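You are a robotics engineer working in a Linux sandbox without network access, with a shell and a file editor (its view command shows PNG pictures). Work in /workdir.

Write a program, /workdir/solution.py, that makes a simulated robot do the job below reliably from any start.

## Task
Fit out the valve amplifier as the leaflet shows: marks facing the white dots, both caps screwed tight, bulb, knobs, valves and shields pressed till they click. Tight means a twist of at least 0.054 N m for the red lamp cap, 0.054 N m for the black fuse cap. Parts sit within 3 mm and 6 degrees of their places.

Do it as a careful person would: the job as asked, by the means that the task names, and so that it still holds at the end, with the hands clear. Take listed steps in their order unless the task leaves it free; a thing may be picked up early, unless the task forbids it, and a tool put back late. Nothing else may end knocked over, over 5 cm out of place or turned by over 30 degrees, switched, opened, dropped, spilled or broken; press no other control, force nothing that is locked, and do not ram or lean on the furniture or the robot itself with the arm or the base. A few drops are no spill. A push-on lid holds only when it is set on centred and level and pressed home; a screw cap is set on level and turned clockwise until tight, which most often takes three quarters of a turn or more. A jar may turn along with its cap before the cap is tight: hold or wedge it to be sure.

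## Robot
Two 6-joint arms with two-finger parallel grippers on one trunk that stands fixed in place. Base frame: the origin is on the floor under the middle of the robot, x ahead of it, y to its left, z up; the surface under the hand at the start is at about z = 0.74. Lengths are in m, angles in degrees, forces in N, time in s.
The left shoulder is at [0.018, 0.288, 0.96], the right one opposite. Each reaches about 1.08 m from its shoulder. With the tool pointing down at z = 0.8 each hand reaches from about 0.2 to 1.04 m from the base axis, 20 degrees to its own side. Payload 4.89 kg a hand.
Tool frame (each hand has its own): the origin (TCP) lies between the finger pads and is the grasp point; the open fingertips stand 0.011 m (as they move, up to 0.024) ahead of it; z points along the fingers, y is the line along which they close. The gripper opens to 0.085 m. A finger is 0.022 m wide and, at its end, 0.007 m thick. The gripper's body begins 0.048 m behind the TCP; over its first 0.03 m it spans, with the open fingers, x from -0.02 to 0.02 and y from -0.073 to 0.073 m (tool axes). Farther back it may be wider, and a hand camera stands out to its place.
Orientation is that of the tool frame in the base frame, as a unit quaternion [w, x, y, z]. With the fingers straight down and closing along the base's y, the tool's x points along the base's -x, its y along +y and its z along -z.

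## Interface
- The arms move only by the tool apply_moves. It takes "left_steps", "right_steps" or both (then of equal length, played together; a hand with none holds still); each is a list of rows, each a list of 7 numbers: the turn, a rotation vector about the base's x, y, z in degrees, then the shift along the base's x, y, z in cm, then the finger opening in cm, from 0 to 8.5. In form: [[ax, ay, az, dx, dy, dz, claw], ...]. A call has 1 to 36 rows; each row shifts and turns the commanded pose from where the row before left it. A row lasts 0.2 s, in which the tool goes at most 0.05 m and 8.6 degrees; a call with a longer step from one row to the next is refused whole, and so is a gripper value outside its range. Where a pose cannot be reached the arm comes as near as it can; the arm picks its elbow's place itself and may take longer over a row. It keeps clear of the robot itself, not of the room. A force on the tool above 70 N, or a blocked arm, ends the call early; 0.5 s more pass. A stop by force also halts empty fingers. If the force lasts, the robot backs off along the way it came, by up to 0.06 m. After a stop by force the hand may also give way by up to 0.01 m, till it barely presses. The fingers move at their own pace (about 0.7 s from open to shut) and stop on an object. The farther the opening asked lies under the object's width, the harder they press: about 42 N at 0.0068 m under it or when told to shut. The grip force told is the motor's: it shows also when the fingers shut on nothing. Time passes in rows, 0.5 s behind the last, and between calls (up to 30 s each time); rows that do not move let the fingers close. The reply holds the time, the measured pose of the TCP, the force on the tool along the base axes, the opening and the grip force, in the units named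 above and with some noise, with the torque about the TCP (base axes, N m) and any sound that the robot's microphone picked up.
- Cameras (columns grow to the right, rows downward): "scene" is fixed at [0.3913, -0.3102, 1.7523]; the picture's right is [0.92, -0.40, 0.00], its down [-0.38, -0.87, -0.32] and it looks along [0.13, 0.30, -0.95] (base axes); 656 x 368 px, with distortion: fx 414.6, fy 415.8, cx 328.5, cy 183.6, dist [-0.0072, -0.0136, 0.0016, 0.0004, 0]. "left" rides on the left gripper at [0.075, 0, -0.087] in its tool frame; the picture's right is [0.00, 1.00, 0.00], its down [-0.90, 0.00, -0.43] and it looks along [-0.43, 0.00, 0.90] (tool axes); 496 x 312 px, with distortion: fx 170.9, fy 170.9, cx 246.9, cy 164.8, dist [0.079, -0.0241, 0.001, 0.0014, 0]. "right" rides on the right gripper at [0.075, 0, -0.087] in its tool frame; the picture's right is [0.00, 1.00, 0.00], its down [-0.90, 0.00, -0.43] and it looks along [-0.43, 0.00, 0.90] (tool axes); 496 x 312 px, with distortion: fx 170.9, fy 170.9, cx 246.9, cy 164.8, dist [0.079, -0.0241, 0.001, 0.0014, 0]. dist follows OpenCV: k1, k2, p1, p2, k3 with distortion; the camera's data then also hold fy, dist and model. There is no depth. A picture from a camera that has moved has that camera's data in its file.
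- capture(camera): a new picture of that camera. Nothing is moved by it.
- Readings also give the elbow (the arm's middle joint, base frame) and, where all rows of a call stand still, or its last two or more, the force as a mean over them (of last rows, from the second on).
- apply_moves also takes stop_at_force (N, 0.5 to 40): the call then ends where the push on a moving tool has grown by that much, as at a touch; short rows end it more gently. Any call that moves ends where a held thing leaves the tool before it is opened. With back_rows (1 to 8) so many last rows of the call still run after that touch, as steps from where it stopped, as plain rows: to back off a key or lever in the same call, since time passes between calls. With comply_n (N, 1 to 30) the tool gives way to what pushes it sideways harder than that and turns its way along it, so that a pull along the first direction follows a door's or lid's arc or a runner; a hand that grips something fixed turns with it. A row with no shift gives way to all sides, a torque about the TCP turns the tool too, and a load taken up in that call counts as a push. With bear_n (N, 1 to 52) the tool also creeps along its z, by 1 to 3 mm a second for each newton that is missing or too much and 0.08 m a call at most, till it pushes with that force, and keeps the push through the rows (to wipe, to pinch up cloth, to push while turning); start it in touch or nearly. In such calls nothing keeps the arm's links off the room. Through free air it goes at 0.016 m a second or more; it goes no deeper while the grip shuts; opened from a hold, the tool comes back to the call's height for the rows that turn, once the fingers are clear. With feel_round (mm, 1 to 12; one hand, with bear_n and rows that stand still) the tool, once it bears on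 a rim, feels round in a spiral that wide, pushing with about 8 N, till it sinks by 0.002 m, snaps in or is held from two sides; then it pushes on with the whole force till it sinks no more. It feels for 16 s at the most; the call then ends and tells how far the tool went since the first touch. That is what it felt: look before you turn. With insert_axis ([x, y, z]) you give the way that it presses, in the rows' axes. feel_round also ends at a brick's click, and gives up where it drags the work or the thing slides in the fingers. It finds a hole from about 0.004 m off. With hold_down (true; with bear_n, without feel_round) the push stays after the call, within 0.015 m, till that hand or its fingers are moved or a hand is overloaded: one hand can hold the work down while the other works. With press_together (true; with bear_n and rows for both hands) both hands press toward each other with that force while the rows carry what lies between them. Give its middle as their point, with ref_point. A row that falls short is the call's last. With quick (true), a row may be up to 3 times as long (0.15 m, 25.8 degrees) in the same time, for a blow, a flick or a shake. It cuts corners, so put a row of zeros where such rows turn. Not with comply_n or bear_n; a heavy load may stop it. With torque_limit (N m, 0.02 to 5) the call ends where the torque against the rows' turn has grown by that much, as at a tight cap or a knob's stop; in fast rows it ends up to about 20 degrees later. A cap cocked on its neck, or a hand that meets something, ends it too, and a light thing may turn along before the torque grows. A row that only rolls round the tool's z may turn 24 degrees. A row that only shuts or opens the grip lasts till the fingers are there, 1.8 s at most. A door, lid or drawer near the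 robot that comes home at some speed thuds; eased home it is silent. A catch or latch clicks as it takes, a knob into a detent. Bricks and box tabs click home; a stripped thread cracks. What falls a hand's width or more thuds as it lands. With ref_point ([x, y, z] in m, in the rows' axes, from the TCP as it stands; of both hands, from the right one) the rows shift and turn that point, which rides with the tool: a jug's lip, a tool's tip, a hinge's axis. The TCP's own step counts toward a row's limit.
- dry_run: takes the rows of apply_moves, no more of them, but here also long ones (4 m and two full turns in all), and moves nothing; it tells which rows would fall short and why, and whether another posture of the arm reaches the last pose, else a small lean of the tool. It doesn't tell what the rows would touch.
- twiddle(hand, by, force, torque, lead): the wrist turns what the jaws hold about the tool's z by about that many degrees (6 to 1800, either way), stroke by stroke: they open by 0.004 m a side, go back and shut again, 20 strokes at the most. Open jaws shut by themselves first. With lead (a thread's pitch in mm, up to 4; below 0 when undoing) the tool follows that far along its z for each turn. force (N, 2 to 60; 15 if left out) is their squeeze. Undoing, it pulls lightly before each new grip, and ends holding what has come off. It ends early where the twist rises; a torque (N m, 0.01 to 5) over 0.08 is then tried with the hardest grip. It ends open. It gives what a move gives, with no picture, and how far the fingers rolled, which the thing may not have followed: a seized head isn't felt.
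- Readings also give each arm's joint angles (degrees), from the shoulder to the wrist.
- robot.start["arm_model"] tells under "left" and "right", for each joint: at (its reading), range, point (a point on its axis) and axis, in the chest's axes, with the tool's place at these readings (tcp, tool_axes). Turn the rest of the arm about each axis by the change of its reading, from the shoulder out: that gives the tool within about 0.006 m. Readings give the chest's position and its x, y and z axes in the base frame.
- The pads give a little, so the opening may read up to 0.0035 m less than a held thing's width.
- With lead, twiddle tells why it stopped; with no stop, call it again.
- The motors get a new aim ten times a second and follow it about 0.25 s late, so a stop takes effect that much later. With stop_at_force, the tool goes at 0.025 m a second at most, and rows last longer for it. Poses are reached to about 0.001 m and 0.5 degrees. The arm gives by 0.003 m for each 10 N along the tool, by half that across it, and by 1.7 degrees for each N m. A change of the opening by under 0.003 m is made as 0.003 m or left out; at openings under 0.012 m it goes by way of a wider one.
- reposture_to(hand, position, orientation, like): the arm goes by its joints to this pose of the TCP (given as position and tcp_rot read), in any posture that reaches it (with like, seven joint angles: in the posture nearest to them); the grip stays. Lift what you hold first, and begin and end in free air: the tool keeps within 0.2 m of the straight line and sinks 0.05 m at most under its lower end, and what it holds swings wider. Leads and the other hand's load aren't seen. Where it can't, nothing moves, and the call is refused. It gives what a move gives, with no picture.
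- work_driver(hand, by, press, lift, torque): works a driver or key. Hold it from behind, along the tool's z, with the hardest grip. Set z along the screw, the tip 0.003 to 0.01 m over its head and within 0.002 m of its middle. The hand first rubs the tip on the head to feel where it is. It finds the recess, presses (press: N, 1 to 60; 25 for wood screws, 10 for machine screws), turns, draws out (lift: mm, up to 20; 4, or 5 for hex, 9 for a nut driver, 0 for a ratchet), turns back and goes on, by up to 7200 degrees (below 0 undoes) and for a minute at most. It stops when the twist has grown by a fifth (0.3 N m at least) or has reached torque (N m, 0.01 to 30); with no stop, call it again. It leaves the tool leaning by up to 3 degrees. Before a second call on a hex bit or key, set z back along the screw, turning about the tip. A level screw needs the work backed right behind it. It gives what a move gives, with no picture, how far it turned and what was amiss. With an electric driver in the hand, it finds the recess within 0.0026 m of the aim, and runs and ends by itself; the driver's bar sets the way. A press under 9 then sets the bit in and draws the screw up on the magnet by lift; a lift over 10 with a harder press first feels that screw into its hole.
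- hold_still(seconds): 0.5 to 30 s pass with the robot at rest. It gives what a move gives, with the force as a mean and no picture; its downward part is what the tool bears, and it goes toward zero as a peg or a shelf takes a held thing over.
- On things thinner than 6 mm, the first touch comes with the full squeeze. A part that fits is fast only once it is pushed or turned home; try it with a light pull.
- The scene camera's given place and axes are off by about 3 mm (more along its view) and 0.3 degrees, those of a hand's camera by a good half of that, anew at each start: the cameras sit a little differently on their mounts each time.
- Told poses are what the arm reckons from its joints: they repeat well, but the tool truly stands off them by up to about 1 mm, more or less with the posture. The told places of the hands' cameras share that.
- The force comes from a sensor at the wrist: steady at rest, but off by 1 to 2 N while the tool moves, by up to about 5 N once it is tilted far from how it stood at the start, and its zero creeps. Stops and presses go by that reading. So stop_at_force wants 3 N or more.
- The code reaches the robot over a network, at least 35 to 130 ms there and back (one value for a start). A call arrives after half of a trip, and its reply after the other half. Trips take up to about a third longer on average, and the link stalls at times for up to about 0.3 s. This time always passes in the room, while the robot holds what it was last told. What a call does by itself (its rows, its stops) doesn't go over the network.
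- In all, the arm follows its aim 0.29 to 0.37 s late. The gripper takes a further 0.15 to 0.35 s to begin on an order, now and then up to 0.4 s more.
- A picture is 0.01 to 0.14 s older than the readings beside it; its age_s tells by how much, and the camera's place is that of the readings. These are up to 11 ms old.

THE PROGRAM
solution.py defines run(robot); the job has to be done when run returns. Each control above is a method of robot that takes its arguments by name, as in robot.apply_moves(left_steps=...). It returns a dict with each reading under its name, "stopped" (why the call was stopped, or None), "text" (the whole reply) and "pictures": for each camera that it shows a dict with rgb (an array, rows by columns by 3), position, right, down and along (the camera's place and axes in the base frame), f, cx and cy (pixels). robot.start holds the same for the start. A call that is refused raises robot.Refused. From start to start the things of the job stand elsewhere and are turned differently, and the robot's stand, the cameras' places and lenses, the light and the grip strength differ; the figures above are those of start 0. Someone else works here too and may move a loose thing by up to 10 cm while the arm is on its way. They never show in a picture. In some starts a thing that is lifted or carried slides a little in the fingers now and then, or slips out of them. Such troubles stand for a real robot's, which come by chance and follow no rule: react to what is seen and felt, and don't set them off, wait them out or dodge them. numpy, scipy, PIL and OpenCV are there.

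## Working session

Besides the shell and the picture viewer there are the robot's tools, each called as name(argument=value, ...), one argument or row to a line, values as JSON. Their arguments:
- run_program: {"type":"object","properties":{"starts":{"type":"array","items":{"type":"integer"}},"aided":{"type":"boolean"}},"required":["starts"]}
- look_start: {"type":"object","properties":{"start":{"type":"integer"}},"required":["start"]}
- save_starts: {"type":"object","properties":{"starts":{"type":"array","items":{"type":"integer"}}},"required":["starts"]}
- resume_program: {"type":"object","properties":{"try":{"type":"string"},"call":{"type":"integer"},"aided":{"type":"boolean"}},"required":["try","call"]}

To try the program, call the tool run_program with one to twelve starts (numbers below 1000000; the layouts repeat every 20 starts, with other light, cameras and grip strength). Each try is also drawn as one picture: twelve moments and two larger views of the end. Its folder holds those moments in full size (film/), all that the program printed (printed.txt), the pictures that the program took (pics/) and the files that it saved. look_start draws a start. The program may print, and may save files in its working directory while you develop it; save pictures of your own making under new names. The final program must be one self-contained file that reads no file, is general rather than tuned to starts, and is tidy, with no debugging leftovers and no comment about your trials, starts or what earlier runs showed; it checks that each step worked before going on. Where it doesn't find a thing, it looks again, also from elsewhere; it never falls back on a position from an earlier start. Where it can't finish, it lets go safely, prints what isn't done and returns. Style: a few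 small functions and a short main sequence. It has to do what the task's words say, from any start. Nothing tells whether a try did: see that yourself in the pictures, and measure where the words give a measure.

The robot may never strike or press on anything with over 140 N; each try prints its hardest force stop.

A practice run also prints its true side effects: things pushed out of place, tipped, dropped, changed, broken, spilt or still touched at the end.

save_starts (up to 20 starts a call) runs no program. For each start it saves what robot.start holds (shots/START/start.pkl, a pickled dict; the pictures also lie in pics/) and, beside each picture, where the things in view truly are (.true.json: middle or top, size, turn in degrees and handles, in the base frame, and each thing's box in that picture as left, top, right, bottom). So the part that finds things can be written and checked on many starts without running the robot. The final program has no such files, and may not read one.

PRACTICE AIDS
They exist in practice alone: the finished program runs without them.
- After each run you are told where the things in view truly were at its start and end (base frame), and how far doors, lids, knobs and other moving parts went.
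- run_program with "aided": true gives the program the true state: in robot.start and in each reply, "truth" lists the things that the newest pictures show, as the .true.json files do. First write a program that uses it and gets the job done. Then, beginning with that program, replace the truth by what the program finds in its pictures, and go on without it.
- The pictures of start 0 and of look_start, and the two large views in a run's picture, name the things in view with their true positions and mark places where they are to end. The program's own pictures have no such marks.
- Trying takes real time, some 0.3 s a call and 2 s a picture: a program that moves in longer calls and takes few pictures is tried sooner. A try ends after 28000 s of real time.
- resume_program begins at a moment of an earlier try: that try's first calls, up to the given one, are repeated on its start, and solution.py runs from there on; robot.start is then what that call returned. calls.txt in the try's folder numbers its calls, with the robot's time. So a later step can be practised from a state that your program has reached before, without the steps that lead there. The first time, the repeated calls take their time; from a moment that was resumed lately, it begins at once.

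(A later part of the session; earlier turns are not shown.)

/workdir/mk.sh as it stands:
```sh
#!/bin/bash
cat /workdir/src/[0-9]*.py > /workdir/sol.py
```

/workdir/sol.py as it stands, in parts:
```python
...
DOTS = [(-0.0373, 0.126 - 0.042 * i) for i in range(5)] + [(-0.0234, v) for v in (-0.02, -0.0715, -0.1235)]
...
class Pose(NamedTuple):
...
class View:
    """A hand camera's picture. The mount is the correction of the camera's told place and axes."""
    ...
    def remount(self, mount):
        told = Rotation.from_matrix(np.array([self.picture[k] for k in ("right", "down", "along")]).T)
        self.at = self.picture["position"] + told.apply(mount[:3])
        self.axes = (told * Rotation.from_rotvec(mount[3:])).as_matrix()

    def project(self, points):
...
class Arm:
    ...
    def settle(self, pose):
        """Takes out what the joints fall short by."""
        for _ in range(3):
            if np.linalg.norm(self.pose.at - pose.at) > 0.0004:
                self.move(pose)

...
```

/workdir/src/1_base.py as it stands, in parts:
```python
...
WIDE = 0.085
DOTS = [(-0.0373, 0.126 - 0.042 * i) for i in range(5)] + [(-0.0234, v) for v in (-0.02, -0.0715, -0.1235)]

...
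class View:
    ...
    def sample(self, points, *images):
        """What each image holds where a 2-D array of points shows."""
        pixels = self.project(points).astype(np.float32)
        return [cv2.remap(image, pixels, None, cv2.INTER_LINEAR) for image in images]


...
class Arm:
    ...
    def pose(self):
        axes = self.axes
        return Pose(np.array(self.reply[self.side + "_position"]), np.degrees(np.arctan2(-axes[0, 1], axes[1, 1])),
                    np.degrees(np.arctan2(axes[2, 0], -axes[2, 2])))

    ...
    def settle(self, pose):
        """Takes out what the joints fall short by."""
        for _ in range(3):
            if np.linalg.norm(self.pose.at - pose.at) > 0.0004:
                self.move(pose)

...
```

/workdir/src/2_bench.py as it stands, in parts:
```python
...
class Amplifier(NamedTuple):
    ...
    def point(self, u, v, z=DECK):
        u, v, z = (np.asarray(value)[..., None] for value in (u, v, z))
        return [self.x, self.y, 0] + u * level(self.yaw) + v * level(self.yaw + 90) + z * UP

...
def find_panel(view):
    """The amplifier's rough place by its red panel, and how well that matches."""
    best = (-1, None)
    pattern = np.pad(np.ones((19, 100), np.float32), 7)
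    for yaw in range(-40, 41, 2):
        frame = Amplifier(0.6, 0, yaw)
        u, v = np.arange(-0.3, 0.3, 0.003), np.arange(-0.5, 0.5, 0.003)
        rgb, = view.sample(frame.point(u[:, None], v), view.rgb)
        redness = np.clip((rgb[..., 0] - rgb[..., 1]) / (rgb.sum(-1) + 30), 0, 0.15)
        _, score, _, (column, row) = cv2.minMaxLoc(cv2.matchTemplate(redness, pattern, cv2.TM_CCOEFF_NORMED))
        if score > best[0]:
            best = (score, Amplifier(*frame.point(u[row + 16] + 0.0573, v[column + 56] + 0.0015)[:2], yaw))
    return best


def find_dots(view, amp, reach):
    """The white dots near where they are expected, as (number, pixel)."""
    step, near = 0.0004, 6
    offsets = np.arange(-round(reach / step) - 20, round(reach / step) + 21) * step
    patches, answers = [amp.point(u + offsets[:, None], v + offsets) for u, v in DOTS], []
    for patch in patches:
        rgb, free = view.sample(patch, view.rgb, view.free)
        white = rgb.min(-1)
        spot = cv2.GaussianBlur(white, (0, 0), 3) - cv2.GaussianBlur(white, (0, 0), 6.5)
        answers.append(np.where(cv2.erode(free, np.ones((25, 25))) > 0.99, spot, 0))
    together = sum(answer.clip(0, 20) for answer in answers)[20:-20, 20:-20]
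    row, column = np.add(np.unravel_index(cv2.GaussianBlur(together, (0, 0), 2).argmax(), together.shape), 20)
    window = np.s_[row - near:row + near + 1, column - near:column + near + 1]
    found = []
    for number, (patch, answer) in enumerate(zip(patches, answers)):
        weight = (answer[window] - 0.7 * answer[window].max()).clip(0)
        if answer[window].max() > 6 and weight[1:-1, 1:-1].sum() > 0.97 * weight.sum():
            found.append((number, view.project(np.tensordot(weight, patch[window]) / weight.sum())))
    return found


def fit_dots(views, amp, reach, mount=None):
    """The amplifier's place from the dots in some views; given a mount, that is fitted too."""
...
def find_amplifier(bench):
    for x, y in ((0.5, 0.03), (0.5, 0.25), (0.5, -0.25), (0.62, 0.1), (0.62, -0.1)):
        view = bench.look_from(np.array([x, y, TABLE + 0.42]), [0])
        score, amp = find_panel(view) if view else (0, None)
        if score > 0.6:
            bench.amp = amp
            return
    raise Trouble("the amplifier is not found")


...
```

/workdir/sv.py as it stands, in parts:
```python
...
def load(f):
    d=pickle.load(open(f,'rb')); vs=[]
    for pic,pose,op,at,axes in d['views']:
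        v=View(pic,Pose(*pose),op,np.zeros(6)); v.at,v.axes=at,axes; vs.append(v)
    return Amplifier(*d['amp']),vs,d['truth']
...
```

View /workdir/v/a.png

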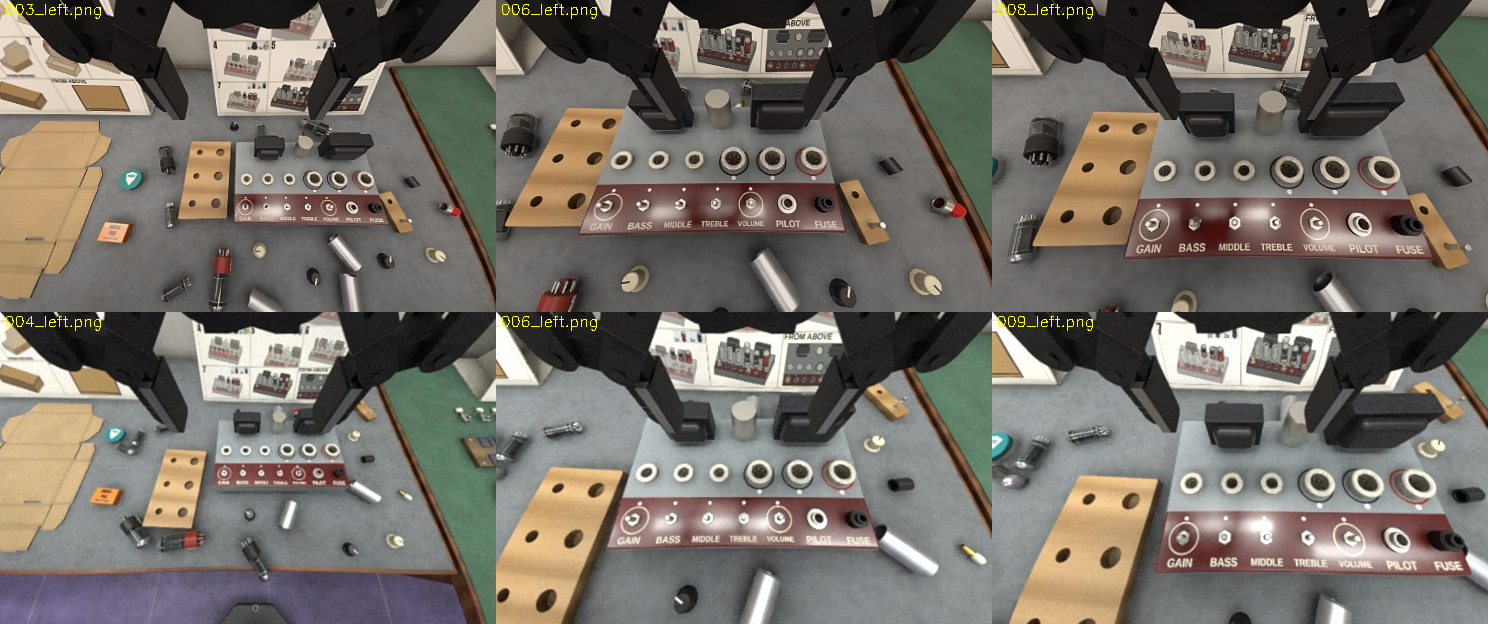

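```bash
cd /workdir
cat > off.py <<'E'
import json,glob,cv2,numpy as np
from sol import *
np.set_printoptions(precision=4,suppress=True,linewidth=170)
def loadv(f,opening=.085,mount=np.zeros(6)):
    f=f.replace('.png','').replace('.json','')
    d=json.load(open(f+'.json')); d['rgb']=cv2.imread(f+'.png')[...,::-1].copy(); d['position']=np.array(d['position'])
    C=np.array([d['right'],d['down'],d['along']]).T
    M=np.array([[0,1,0],[-.9026,0,-.4305],[-.4305,0,.9026]]).T
    R=C@M.T; at=d['position']-R@[.075,0,-.087]
    return View(d,Pose(at,np.degrees(np.arctan2(-R[0,1],R[1,1])),np.degrees(np.arctan2(R[2,0],-R[2,2]))),opening,mount)
def save(f,rgb): cv2.imwrite(f,np.ascontiguousarray(np.clip(rgb,0,255)[...,::-1]).astype(np.uint8))
E
python - <<'E'
import re
s=open('/workdir/src/2_bench.py').read()
s=s.replace("redness = np.clip((rgb[..., 0] - rgb[..., 1]) / (rgb.sum(-1) + 30), 0, 0.15)","redness = np.clip(rgb @ np.float32([1, -2, 1]) / (rgb.sum(-1) + 30), 0, 0.15)")
open('/workdir/src/2_bench.py','w').write(s)
E
./mk.sh; cat > t5.py <<'E'
from off import *
R=[]
for d in ['runs/010_start0']+[f'runs/011_start{s}' for s in range(1,11)]:
    fs=sorted(f for f in glob.glob(d+'/pics/*.png') if '000_' not in f)
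    sc,amp=find_panel(loadv(fs[0])); print(d,round(sc,2),np.array(amp))
    for k in (1,6):
        vs=[loadv(f) for f in fs[k:k+5]]
        if len(vs)<5: continue
        try: a,_=fit_dots(vs[:1],amp,.012)
        except Trouble: print('fail'); continue
        m=np.zeros(6)
        for _ in range(2): a,m=fit_dots(vs,a,.006,m)
        s=''
        for i,v in enumerate(vs):
            e=[]
            for n,px in find_dots(v,a,.006):
                P=a.point(*DOTS[n]); J=np.array([v.project(P+d)-v.project(P) for d in np.eye(3)[:2]*.001]).T
                e.append(np.linalg.solve(J,px-v.project(P))); R.append((n,i,*e[-1]))
            s+=f' {len(e)}:{np.median(e,0).round(1)}'
        print('  ',np.array(a),s)
R=np.array(R)
for n in range(8): print(n,[np.median(R[(R[:,0]==n)&(R[:,1]==i),2:],0).round(2) for i in range(5)],R[R[:,0]==n,2:].std(0).round(2))
E
python t5.py 2>&1 | grep -v -i warn
```

```text
runs/010_start0 0.78 [0.6453 0.0115 0.    ]
   [0.6471 0.0102 0.098 ]  8:[0. 0.] 8:[ 0.1 -0. ] 8:[ 0. -0.] 6:[-0.1 -0.2] 7:[-0.2 -0. ]
   [0.6454 0.0114 0.0003]  8:[-0.1  0.1] 8:[0.1 0.1] 8:[0. 0.] 7:[ 0.1 -0.1] 8:[-0.1 -0.1]
runs/011_start1 0.71 [ 0.5943 -0.0905  0.    ]
   [ 0.5955 -0.0907  0.104 ]  8:[ 0. -0.] 8:[-0.  0.] 8:[0.  0.1] 8:[ 0.1 -0.2] 7:[-0.1 -0. ]
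runs/011_start2 0.72 [ 0.5943 -0.0425  0.    ]
   [ 0.5957 -0.0403 -0.1307]  8:[-0.1 -0. ] 7:[ 0. -0.] 8:[-0.   0.1] 7:[ 0.1 -0. ] 7:[-0.  -0.1]
   [ 0.5971 -0.0409  0.004 ]  8:[ 0.1 -0.1] 8:[0. 0.] 8:[-0.   0.1] 7:[-0.  0.] 7:[ 0. -0.]
runs/011_start3 1.0 [  0.6967   0.266  -26.    ]
fail
fail
runs/011_start4 0.82 [ 0.6933 -0.0425  0.    ]
fail
runs/011_start5 0.73 [ 0.5943 -0.0845  0.    ]
   [ 0.5953 -0.089   0.0344]  8:[-0.1 -0.1] 8:[0.1 0.1] 8:[0.1 0. ] 8:[-0.1 -0.1] 7:[-0.1  0.1]
   [ 0.594  -0.0897  0.0461]  8:[-0.1  0.1] 8:[ 0. -0.] 8:[0.  0.1] 7:[ 0.1 -0. ] 8:[-0.1 -0. ]
runs/011_start6 0.75 [0.6423 0.0595 0.    ]
   [0.6454 0.0616 0.0392]  8:[0.1 0.1] 7:[ 0. -0.] 8:[ 0.  -0.1] 6:[-0.1 -0.1] 8:[-0.1  0.1]
   [0.6454 0.0591 0.0233]  7:[ 0.  -0.2] 7:[0.  0.1] 8:[0.1 0. ] 7:[-0.1  0. ] 8:[-0.1  0.1]
runs/011_start7 0.66 [0.5973 0.1075 0.    ]
   [ 0.5958  0.109  -0.0826]  7:[-0.   0.2] 8:[-0.  -0.1] 8:[ 0. -0.] 8:[-0.  0.] 8:[-0.1  0.1]
   [ 0.5937  0.1102 -0.0283]  7:[-0.2 -0.1] 8:[0.1 0.1] 8:[-0.   0.1] 8:[-0. -0.] 7:[ 2.7 -3. ]
runs/011_start8 0.77 [0.6423 0.1105 0.    ]
   [ 0.6453  0.1095 -0.0142]  7:[-0.1 -0.1] 7:[0.1 0.1] 8:[0.  0.1] 5:[ 0.1 -0.2] 7:[-0.2 -0.1]
   [0.6476 0.1101 0.0937]  8:[ 0. -0.] 8:[0.  0.1] 8:[ 0.1 -0.1] 5:[-0.1 -0.1] 7:[-0.   0.1]
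runs/011_start9 0.7 [ 0.5943 -0.0395  0.    ]
   [ 0.5954 -0.0396 -0.0304]  7:[-0.2  0.1] 8:[0.1 0.1] 8:[ 0. -0.] 7:[ 0.1 -0. ] 7:[-0.1 -0.1]
   [ 0.5951 -0.0413  0.01  ]  8:[-0.  0.] 8:[0.  0.1] 8:[ 0.1 -0. ] 8:[-0.  -0.1] 7:[-0.1  0. ]
runs/011_start10 1.0 [  0.7127   0.1711 -40.    ]
fail
fail
0 [array([ 0.08, -0.02]), array([0.12, 0.12]), array([0.03, 0.04]), array([0.2 , 0.19]), array([ 0.1 , -0.01])] [0.35 0.33]
1 [array([-0.08, -0.09]), array([ 0.  , -0.07]), array([-0.08, -0.06]), array([-0.04, -0.06]), array([-0.1 , -0.11])] [0.32 0.33]
2 [array([-0.04, -0.01]), array([-0.03, -0.03]), array([-0.09,  0.  ]), array([-0.07, -0.1 ]), array([-0.13, -0.06])] [0.34 0.37]
3 [array([-0.08, -0.05]), array([-0.07, -0.  ]), array([-0.05, -0.01]), array([-0.07, -0.1 ]), array([-0.1 , -0.02])] [0.34 0.39]
4 [array([-0.01,  0.04]), array([0.02, 0.08]), array([ 0.05, -0.  ]), array([ 0.02, -0.06]), array([-0.13, -0.03])] [0.33 0.4 ]
5 [array([-0.06,  0.03]), array([0.08, 0.09]), array([0.13, 0.07]), array([ 0.05, -0.05]), array([0.05, 0.14])] [0.36 0.44]
6 [array([0.03, 0.62]), array([0.14, 0.69]), array([0.12, 0.55]), array([-0.06,  0.6 ]), array([0.02, 0.53])] [0.35 0.43]
7 [array([-0.12, -0.35]), array([ 0.01, -0.15]), array([ 0.02, -0.37]), array([-0.04, -0.41]), array([-0.11, -0.33])] [0.18 0.2 ]
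```

```bash
cd /workdir && python - <<'E'
s=open('/workdir/src/2_bench.py').read()
s=s.replace("    pattern = np.pad(np.ones((19, 100), np.float32), 7)\n","    pattern = np.pad(np.ones((19, 100), np.float32) / 1900, 7, constant_values=-1 / 1862)\n")
s=s.replace("cv2.TM_CCOEFF_NORMED","cv2.TM_CCORR").replace("(rgb.sum(-1) + 30), 0, 0.15)","(rgb.sum(-1) + 30) / 0.15, 0, 1)").replace("score > 0.6","score > 0.45")
open('/workdir/src/2_bench.py','w').write(s)
s=open('/workdir/src/1_base.py').read()
s=s.replace("(-0.02, -0.0715, -0.1235)","(-0.02, -0.071, -0.124)")
open('/workdir/src/1_base.py','w').write(s)
E
./mk.sh; cat > t6.py <<'E'
from off import *
ims=[]
for s,k in ((4,1),(7,10)):
    d=f'runs/011_start{s}'
    fs=sorted(f for f in glob.glob(d+'/pics/*.png') if '000_' not in f)
    sc,amp=find_panel(loadv(fs[0])); print(sc,amp)
    v=loadv(fs[k])
    P=amp.point(np.arange(.03,-.09,-.0004)[:,None],np.arange(.16,-.16,-.0004))
    rgb,free=v.sample(P,v.rgb,v.free); w=rgb.min(-1)
    spot=cv2.GaussianBlur(w,(0,0),3)-cv2.GaussianBlur(w,(0,0),6.5)
    ims.append(np.hstack([rgb,np.repeat(spot[...,None]*8,3,-1)*free[...,None]]))
save('v/a.png',np.vstack(ims))
E
python t6.py
```

```text
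0.6717998385429382 Amplifier(x=np.float64(0.6933000000000002), y=np.float64(-0.042499999999999594), yaw=0)
0.34637725353240967 Amplifier(x=np.float64(0.5973000000000002), y=np.float64(0.10750000000000054), yaw=0)
```

View /workdir/v/a.png

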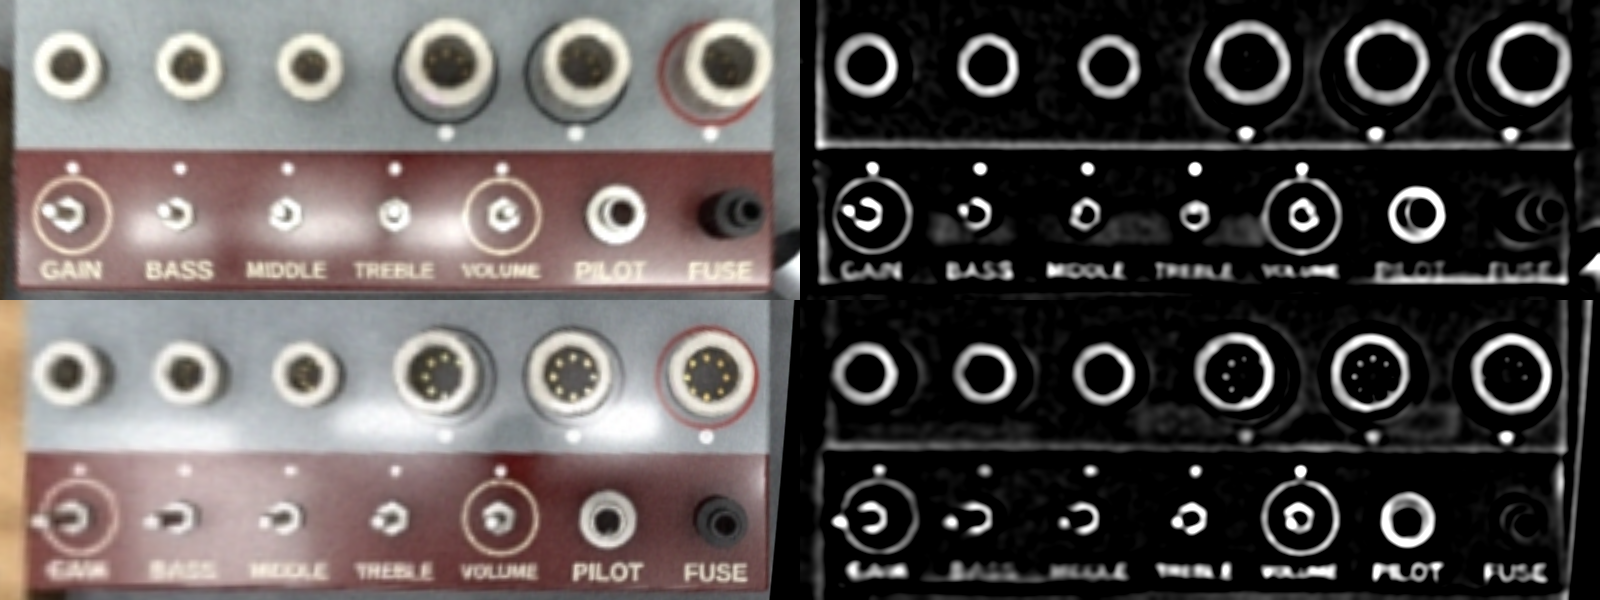

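```bash
cd /workdir && python - <<'E'
s=open('/workdir/src/2_bench.py').read()
s=s.replace("""        white = rgb.min(-1)
        spot = cv2.GaussianBlur(white, (0, 0), 3) - cv2.GaussianBlur(white, (0, 0), 6.5)
""","""        white = cv2.GaussianBlur(rgb.min(-1), (0, 0), 2.5)
        spot = white - np.max([np.roll(white, way, (0, 1)) + np.roll(white, np.negative(way), (0, 1))
                               for way in ((0, 10), (7, 7), (10, 0), (7, -7))], 0) / 2
""").replace("answer.clip(0, 20)","answer.clip(0, 30)").replace("score > 0.45","score > 0.2").replace("0.7 * answer[window].max()","0.5 * answer[window].max()").replace(".max() > 6 and",".max() > 8 and")
open('/workdir/src/2_bench.py','w').write(s)
E
./mk.sh; python t5.py 2>&1 | grep -v -i warn | cut -c1-150
```

```text
runs/010_start0 0.57 [0.6453 0.0115 0.    ]
   [0.647  0.0101 0.0926]  8:[0.  0.1] 8:[ 0. -0.] 8:[ 0.1 -0. ] 7:[-0.  -0.2] 8:[-0.1  0. ]
   [ 0.6453  0.0115 -0.0175]  8:[-0.2  0.1] 8:[ 0.1 -0. ] 8:[0. 0.] 8:[ 0.  -0.1] 8:[-0.  -0.1]
runs/011_start1 0.46 [ 0.5943 -0.0905  0.    ]
   [ 0.5955 -0.0906  0.1133]  8:[-0. -0.] 8:[0. 0.] 8:[0.  0.2] 7:[ 0.1 -0.1] 7:[-0.1 -0.1]
runs/011_start2 0.42 [ 0.5943 -0.0425  0.    ]
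   [ 0.5956 -0.0403 -0.1311]  8:[-0.1 -0. ] 8:[ 0. -0.] 8:[-0.1  0.2] 7:[ 0.2 -0. ] 7:[-0.  -0.2]
   [ 0.5971 -0.0408  0.0105]  8:[ 0.1 -0.1] 8:[-0.  0.] 8:[-0.   0.2] 6:[ 0.  -0.2] 7:[-0.  0.]
runs/011_start3 0.54 [ 0.6453 -0.0395  0.    ]
   [ 0.6465 -0.0395  0.0537]  8:[ 0.  -0.2] 8:[0. 0.] 8:[0. 0.] 8:[-0.1 -0. ] 8:[-0.   0.1]
   [ 0.645  -0.0386 -0.0574]  8:[-0.2 -0.5] 8:[0.  0.1] 8:[-0.   0.1] 7:[ 0.2 -0.1] 7:[-0.  -0.1]
runs/011_start4 0.67 [ 0.6933 -0.0425  0.    ]
Traceback (most recent call last):
  File "/workdir/t5.py", line 12, in <module>
    for _ in range(2): a,m=fit_dots(vs,a,.006,m)
                           ~~~~~~~~^^^^^^^^^^^^^
  File "/workdir/sol.py", line 375, in fit_dots
    raise Trouble("the white dots are not seen")
sol.Trouble: the white dots are not seen
```

```bash
cd /workdir && cat > t6.py <<'E'
from off import *
d=f'runs/011_start4'
fs=sorted(f for f in glob.glob(d+'/pics/*.png') if '000_' not in f); print(fs)
sc,amp=find_panel(loadv(fs[0])); print(sc,amp)
for f in fs[1:]:
    v=loadv(f)
    for reach in (.012,.006):
        print([(n,(px-v.project(amp.point(*DOTS[n]))).round(1)) for n,px in find_dots(v,amp,reach)])
print(fit_dots([loadv(fs[1])],amp,.012))
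E
python t6.py
```

```text
['runs/011_start4/pics/004_left.png', 'runs/011_start4/pics/006_left.png', 'runs/011_start4/pics/009_left.png', 'runs/011_start4/pics/011_left.png', 'runs/011_start4/pics/014_left.png', 'runs/011_start4/pics/017_left.png']
0.6717998385429382 Amplifier(x=np.float64(0.6933000000000002), y=np.float64(-0.042499999999999594), yaw=0)
[(2, array([2.5, 0. ])), (3, array([ 1.7, -0. ])), (5, array([1.3, 0.3]))]
[(2, array([2.5, 0. ])), (3, array([ 1.7, -0. ])), (5, array([1.3, 0.3]))]
[(2, array([ 1.5, -0.3])), (3, array([ 0.6, -0.5])), (5, array([ 0.3, -0.1]))]
[(2, array([ 1.5, -0.3])), (3, array([ 0.6, -0.5])), (5, array([ 0.3, -0.1]))]
[(2, array([ 4.6, -0.3])), (3, array([ 3.4, -0.2])), (5, array([3.1, 0.3]))]
[(2, array([ 4.6, -0.3])), (3, array([ 3.4, -0.2])), (5, array([3.1, 0.3]))]
[(2, array([-1.8,  1.8])), (3, array([-1.9,  1.5]))]
[(2, array([-1.8,  1.8])), (3, array([-1.9,  1.5]))]
[(3, array([ 0.5, -3. ])), (4, array([ 0.4, -2. ])), (5, array([ 1. , -2.3]))]
[(3, array([ 0.5, -3. ])), (4, array([ 0.4, -2. ])), (5, array([ 1. , -2.3]))]
(Amplifier(x=np.float64(0.6934605526406906), y=np.float64(-0.04036028449197507), yaw=np.float64(0.1403986298505991)), array([], dtype=float64))
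```

```bash
cd /workdir && python - <<'E'
s=open('/workdir/src/2_bench.py').read()
s=s.replace("step, near = 0.0004, 6","step, near = 0.0004, 12").replace("for _ in range(2):\n        amp, arm.mount","for _ in range(3):\n        amp, arm.mount")
s=s.replace("""        weight = (answer[window] - 0.5 * answer[window].max()).clip(0)
""","""        weight = (answer[window] - 0.6 * answer[window].max()).clip(0)
""")
open('/workdir/src/2_bench.py','w').write(s)
E
./mk.sh; sed -i 's/range(2)/range(3)/; s/print(.  .,np.array(a),s)/print("  ",np.array(a),m[2].round(4),s)/' t5.py; python t5.py 2>&1 | grep -v -i warn | cut -c1-150 | tail -n +12 | head -22
```

```text
runs/011_start4 0.67 [ 0.6933 -0.0425  0.    ]
   [ 0.6953 -0.0394  0.0615] 0.005  8:[-0. -0.] 8:[ 0. -0.] 8:[-0.  0.] 7:[-0.  -0.1] 8:[-0.1 -0. ]
runs/011_start5 0.42 [ 0.5943 -0.0845  0.    ]
   [ 0.5952 -0.089   0.04  ] -0.0022  8:[-0.  -0.2] 8:[ 0. -0.] 8:[0.  0.1] 8:[-0.1 -0. ] 8:[-0.   0.1]
   [ 0.5939 -0.0896  0.0376] 0.0025  8:[-0.1  0. ] 8:[-0.  -0.1] 8:[-0.   0.1] 8:[ 0.1 -0.1] 8:[-0.  -0.1]
runs/011_start6 0.48 [0.6423 0.0595 0.    ]
   [0.6453 0.0616 0.035 ] -0.0004  8:[0.1 0.1] 8:[-0. -0.] 8:[ 0. -0.] 7:[-0.  -0.1] 8:[-0.1  0.1]
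   [ 0.6453  0.059  -0.0053] 0.0042  8:[ 0.1 -0.3] 8:[-0.   0.2] 8:[ 0.1 -0. ] 8:[-0.1  0. ] 8:[-0.1  0.1]
runs/011_start7 0.35 [0.5973 0.1075 0.    ]
   [ 0.5956  0.1092 -0.0654] -0.0022  8:[-0. -0.] 8:[ 0.  -0.1] 8:[ 0.  -0.1] 8:[-0.   0.1] 8:[-0.  -0.1]
   [ 0.5937  0.1101 -0.0382] -0.0007  8:[-0.1 -0.1] 8:[0.2 0. ] 8:[-0.  0.] 8:[-0.1 -0.1] 8:[ 2.8 -2.9]
runs/011_start8 0.54 [0.6423 0.1105 0.    ]
   [ 0.6453  0.1095 -0.0183] 0.0027  8:[-0.  -0.1] 8:[0.1 0.1] 8:[0.  0.1] 7:[ 0.1 -0.2] 8:[-0.2 -0.1]
   [0.6475 0.1101 0.0603] -0.0026  8:[ 0.1 -0.1] 8:[-0.  0.] 8:[ 0.  -0.1] 7:[-0.1 -0. ] 8:[0.  0.1]
runs/011_start9 0.41 [ 0.5943 -0.0395  0.    ]
   [ 0.5953 -0.0396 -0.0463] -0.0012  8:[-0.2  0.1] 8:[ 0.  -0.1] 8:[ 0. -0.] 8:[0.1 0. ] 8:[ 0.  -0.1]
   [ 0.595  -0.0413  0.0233] -0.0019  8:[-0.  0.] 8:[ 0.1 -0. ] 8:[0. 0.] 8:[-0.  -0.1] 8:[-0.1 -0. ]
runs/011_start10 0.66 [ 0.6933 -0.0905  0.    ]
   [ 0.6964 -0.0905  0.0553] -0.0017  8:[-0.4 -0. ] 8:[ 0.1 -0.2] 8:[0.1 0.1] 8:[-0.  0.] 8:[0. 0.]
   [ 0.6964 -0.0892 -0.0872] 0.0027  8:[0. 0.] 8:[-0.  -0.1] 8:[-0.   0.1] 8:[-0. -0.] 8:[-0.  0.]
0 [array([ 0.04, -0.01]), array([0.09, 0.13]), array([0.02, 0.04]), array([0.16, 0.11]), array([0.11, 0.03])] [0.33 0.26]
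1 [array([-0.08, -0.08]), array([-0.  , -0.07]), array([-0.05, -0.04]), array([-0.02, -0.05]), array([-0.04, -0.05])] [0.29 0.26]
```

```bash
cd /workdir && grep -n -B3 -A1 pic runs/011_start7/log.txt | sed -n 28,44p | cut -c1-200; python - <<'E'
from off import *
import re
for d in ['runs/011_start7','runs/011_start3']:
    L=[l for l in open(d+'/log.txt') if l.startswith('  #')]
    fs=sorted(f for f in glob.glob(d+'/pics/*.png') if '000_' not in f)
    k=0
    for a,b in zip(L,L[1:]):
        if ' pic ' in b:
            p=np.array(eval(re.search(r't [\d.]+ (\[.*?\])',a).group(1))); v=loadv(fs[k]); k+=1
            print(((v.pose.at-p)*1e3).round(1),v.picture.get('age_s'),end='; ')
            if k>22: break
    print()
E
```

```text
28:  #26 pic right
29-cal Amplifier(x=np.float64(0.5967220616130978), y=np.float64(0.11040203207442732), yaw=np.float64(-0.06442656101346914)) [-1.0282 -0.835   1.0195] [-0.3301  0.2349  0.0178]
30-  #27 R 25  t 59.8 [0.3501, -0.6505, 1.0493] F [0.6, 0.7, 0.2] w 0.0853 0.1 
31-  #28 L 12  t 62.9 [0.4826, 0.4096, 0.9132] F [-0.1, 0.0, 0.4] w 0.0853 0.0 
32:  #29 pic left
33-  #30 L 8  t 65.3 [0.6421, 0.4104, 0.9131] F [0.0, -0.1, 0.3] w 0.0853 0.1 
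34:  #31 pic left
35-  #32 L 9  t 68.0 [0.8119, 0.4103, 0.9128] F [0.5, 0.1, -0.1] w 0.0853 0.0 
36:  #33 pic left
37-  #34 L 14  t 71.6 [0.4816, 0.2105, 0.9131] F [0.4, 0.1, 0.4] w 0.0853 0.0 
38:  #35 pic left
39-  #36 L 9  t 74.2 [0.6416, 0.211, 0.9134] F [0.0, 0.0, 0.2] w 0.0853 0.1 
40:  #37 pic left
41-  #38 L 9  t 76.8 [0.8117, 0.2093, 0.9126] F [0.6, 0.3, 0.6] w 0.0853 0.1 
42:  #39 pic left
43-  #40 L 14  t 80.5 [0.4815, 0.0108, 0.9128] F [1.1, 0.1, 0.3] w 0.0853 0.1 
44:  #41 pic left
[ 0.3 -0.6  0.4] 0.017; [ 0.4 -0.4  0.6] 0.036; [ 0.2 -0.4  0.6] 0.038; [ 0.3 -0.7  0.6] 0.039; [ 0.5 -0.2  0.7] 0.04; [ 0.3 -0.5  0.5] 0.044; [ 0.2 -0.4  0.4] 0.02; [0.4 1.1 1.2] 0.023; [0.6 1.  1.2] 0.033; [0.4 1.  0.8] 0.035; [0.1 1.  0.7] 0.039; [0.4 1.1 0.7] 0.038; [ 0.  -0.3  0.6] 0.026; [-0.  -0.4  0.6] 0.017; [ 0.1 -0.2  0.5] 0.029; [ 0.4 -0.3  0.8] 0.032; [ 0.2 -0.2  0.4] 0.024; [0.4 0.1 0.5] 0.036; [ 0.6 -0.   0.6] 0.016; [ 0.2 -0.6  0.7] 0.028; [ 0.4 -0.4  0.6] 0.019; [0.5 0.9 0.9] 0.041; [0.3 0.8 0.9] 0.043; 
[0.4 0.  0.7] 0.038; [ 0.6 -0.   0.7] 0.02; [0.6 0.1 0.7] 0.037; [0.4 0.2 0.5] 0.035; [ 0.6 -0.1  0.6] 0.034; [0.8 0.3 0.7] 0.034; [-0.9  0.8  0.8] 0.044; [-0.6  1.2  0.6] 0.019; [-0.9  1.2  0.9] 0.026; [-0.6  1.   1.1] 0.032; [-0.4  1.2  0.9] 0.018; [0.5 0.1 0.9] 0.041; [0.5 0.  0.6] 0.033; [0.5 0.3 0.5] 0.041; [ 0.7 -0.   0.4] 0.036; [0.4 0.1 0.5] 0.021; [0.6 0.2 0.7] 0.019; [-0.6  1.1  0.7] 0.039; [-0.7  1.2  1.2] 0.037; [-0.7  1.2  1.2] 0.045; [-0.8  1.3  1.1] 0.047; [-0.7  1.   1.1] 0.044; [-0.9  1.   1. ] 0.019; 
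```

```bash
cd /workdir && sed -n 14,29p runs/011_start7/log.txt | cut -c1-200; python - <<'E'
from off import *
d='runs/011_start7'
fs=sorted(f for f in glob.glob(d+'/pics/*.png') if '000_' not in f)[6:11]
a=Amplifier(.596,.11,0)
for f in fs:
    v=loadv(f); e=[]
    for n,px in find_dots(v,a,.008):
        P=a.point(*DOTS[n]); J=np.array([v.project(P+d)-v.project(P) for d in np.eye(3)[:2]*.001]).T
        e.append(np.linalg.solve(J,px-v.project(P)))
    print(f,v.pose,np.round(e,1).tolist())
E
```

```text
  #13 pic left
  #14 L 27  t 28.4 [0.5745, 0.1254, 0.9135] F [0.3, -0.7, 0.6] w 0.0853 0.0 
  #15 pic left
cal Amplifier(x=np.float64(0.5956684823749804), y=np.float64(0.1091814670662947), yaw=np.float64(-0.09701705667522621)) [ 2.1376 -1.8417 -2.0471] [-0.1226 -0.0569 -0.1956]
  #16 L 19  t 33.3 [0.3493, 0.6511, 1.0502] F [0.6, -0.2, 0.4] w 0.0853 0.0 
  #17 R 25  t 39.0 [0.591, 0.1089, 0.922] F [-0.1, -0.1, 0.1] w 0.0853 0.1 
  #18 pic right
  #19 R 6  t 41.0 [0.6104, 0.1786, 0.9027] F [-0.1, 0.7, 0.3] w 0.0853 0.0 
  #20 pic right
  #21 R 8  t 43.5 [0.6106, 0.0391, 0.9038] F [0.2, 0.8, -0.1] w 0.0853 0.1 
  #22 pic right
  #23 R 16  t 47.5 [0.5731, 0.0943, 0.9135] F [0.1, -0.2, -0.1] w 0.0853 0.1 
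  #24 pic right
  #25 R 27  t 53.7 [0.5725, 0.1244, 0.9133] F [0.0, -0.8, -0.2] w 0.0853 0.1 
  #26 pic right
cal Amplifier(x=np.float64(0.5967220616130978), y=np.float64(0.11040203207442732), yaw=np.float64(-0.06442656101346914)) [-1.0282 -0.835   1.0195] [-0.3301  0.2349  0.0178]
runs/011_start7/pics/019_left.png Pose(at=array([0.5747, 0.125 , 0.9139]), yaw=np.float64(-85.25015787054676), tilt=np.float64(-0.1204551717263753)) [[-1.4, -3.1], [-1.7, -3.0], [-1.9, -2.5], [-2.1, -2.2], [-2.1, -1.8], [-2.1, -2.1], [-2.5, -1.5], [-2.8, -1.0]]
runs/011_start7/pics/023_right.png Pose(at=array([0.5914, 0.11  , 0.9232]), yaw=np.float64(-0.07448447140744036), tilt=np.float64(1.4563792045130728e-15)) [[0.5, 1.2], [0.1, 1.1], [0.1, 0.8], [0.0, 0.5], [0.1, 0.3], [0.4, 0.4], [0.1, 0.1], [-0.1, -0.2]]
runs/011_start7/pics/025_right.png Pose(at=array([0.611 , 0.1796, 0.9039]), yaw=np.float64(-0.13178006050824376), tilt=np.float64(-0.18966847480183174)) [[0.3, 1.2], [0.1, 0.7], [-0.0, 0.5], [-0.1, 0.2], [-0.1, -0.1], [0.0, 0.0], [0.0, -0.3], [-0.3, -0.7]]
runs/011_start7/pics/027_right.png Pose(at=array([0.611 , 0.0401, 0.9046]), yaw=np.float64(-0.06302533204418151), tilt=np.float64(0.11528012426057875)) [[0.4, 1.2], [0.2, 0.9], [0.1, 0.9], [0.1, 0.7], [0.0, 0.7], [0.3, 0.7], [-0.0, 0.4], [-0.0, 0.2]]
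runs/011_start7/pics/030_right.png Pose(at=array([0.5732, 0.0953, 0.9142]), yaw=np.float64(85.20447868504424), tilt=np.float64(0.12045652321401251)) [[0.9, -0.1], [0.6, -0.3], [0.6, -0.5], [0.4, -0.6], [0.3, -0.6], [0.4, -0.7], [0.2, -0.4], [0.1, -0.9]]
```

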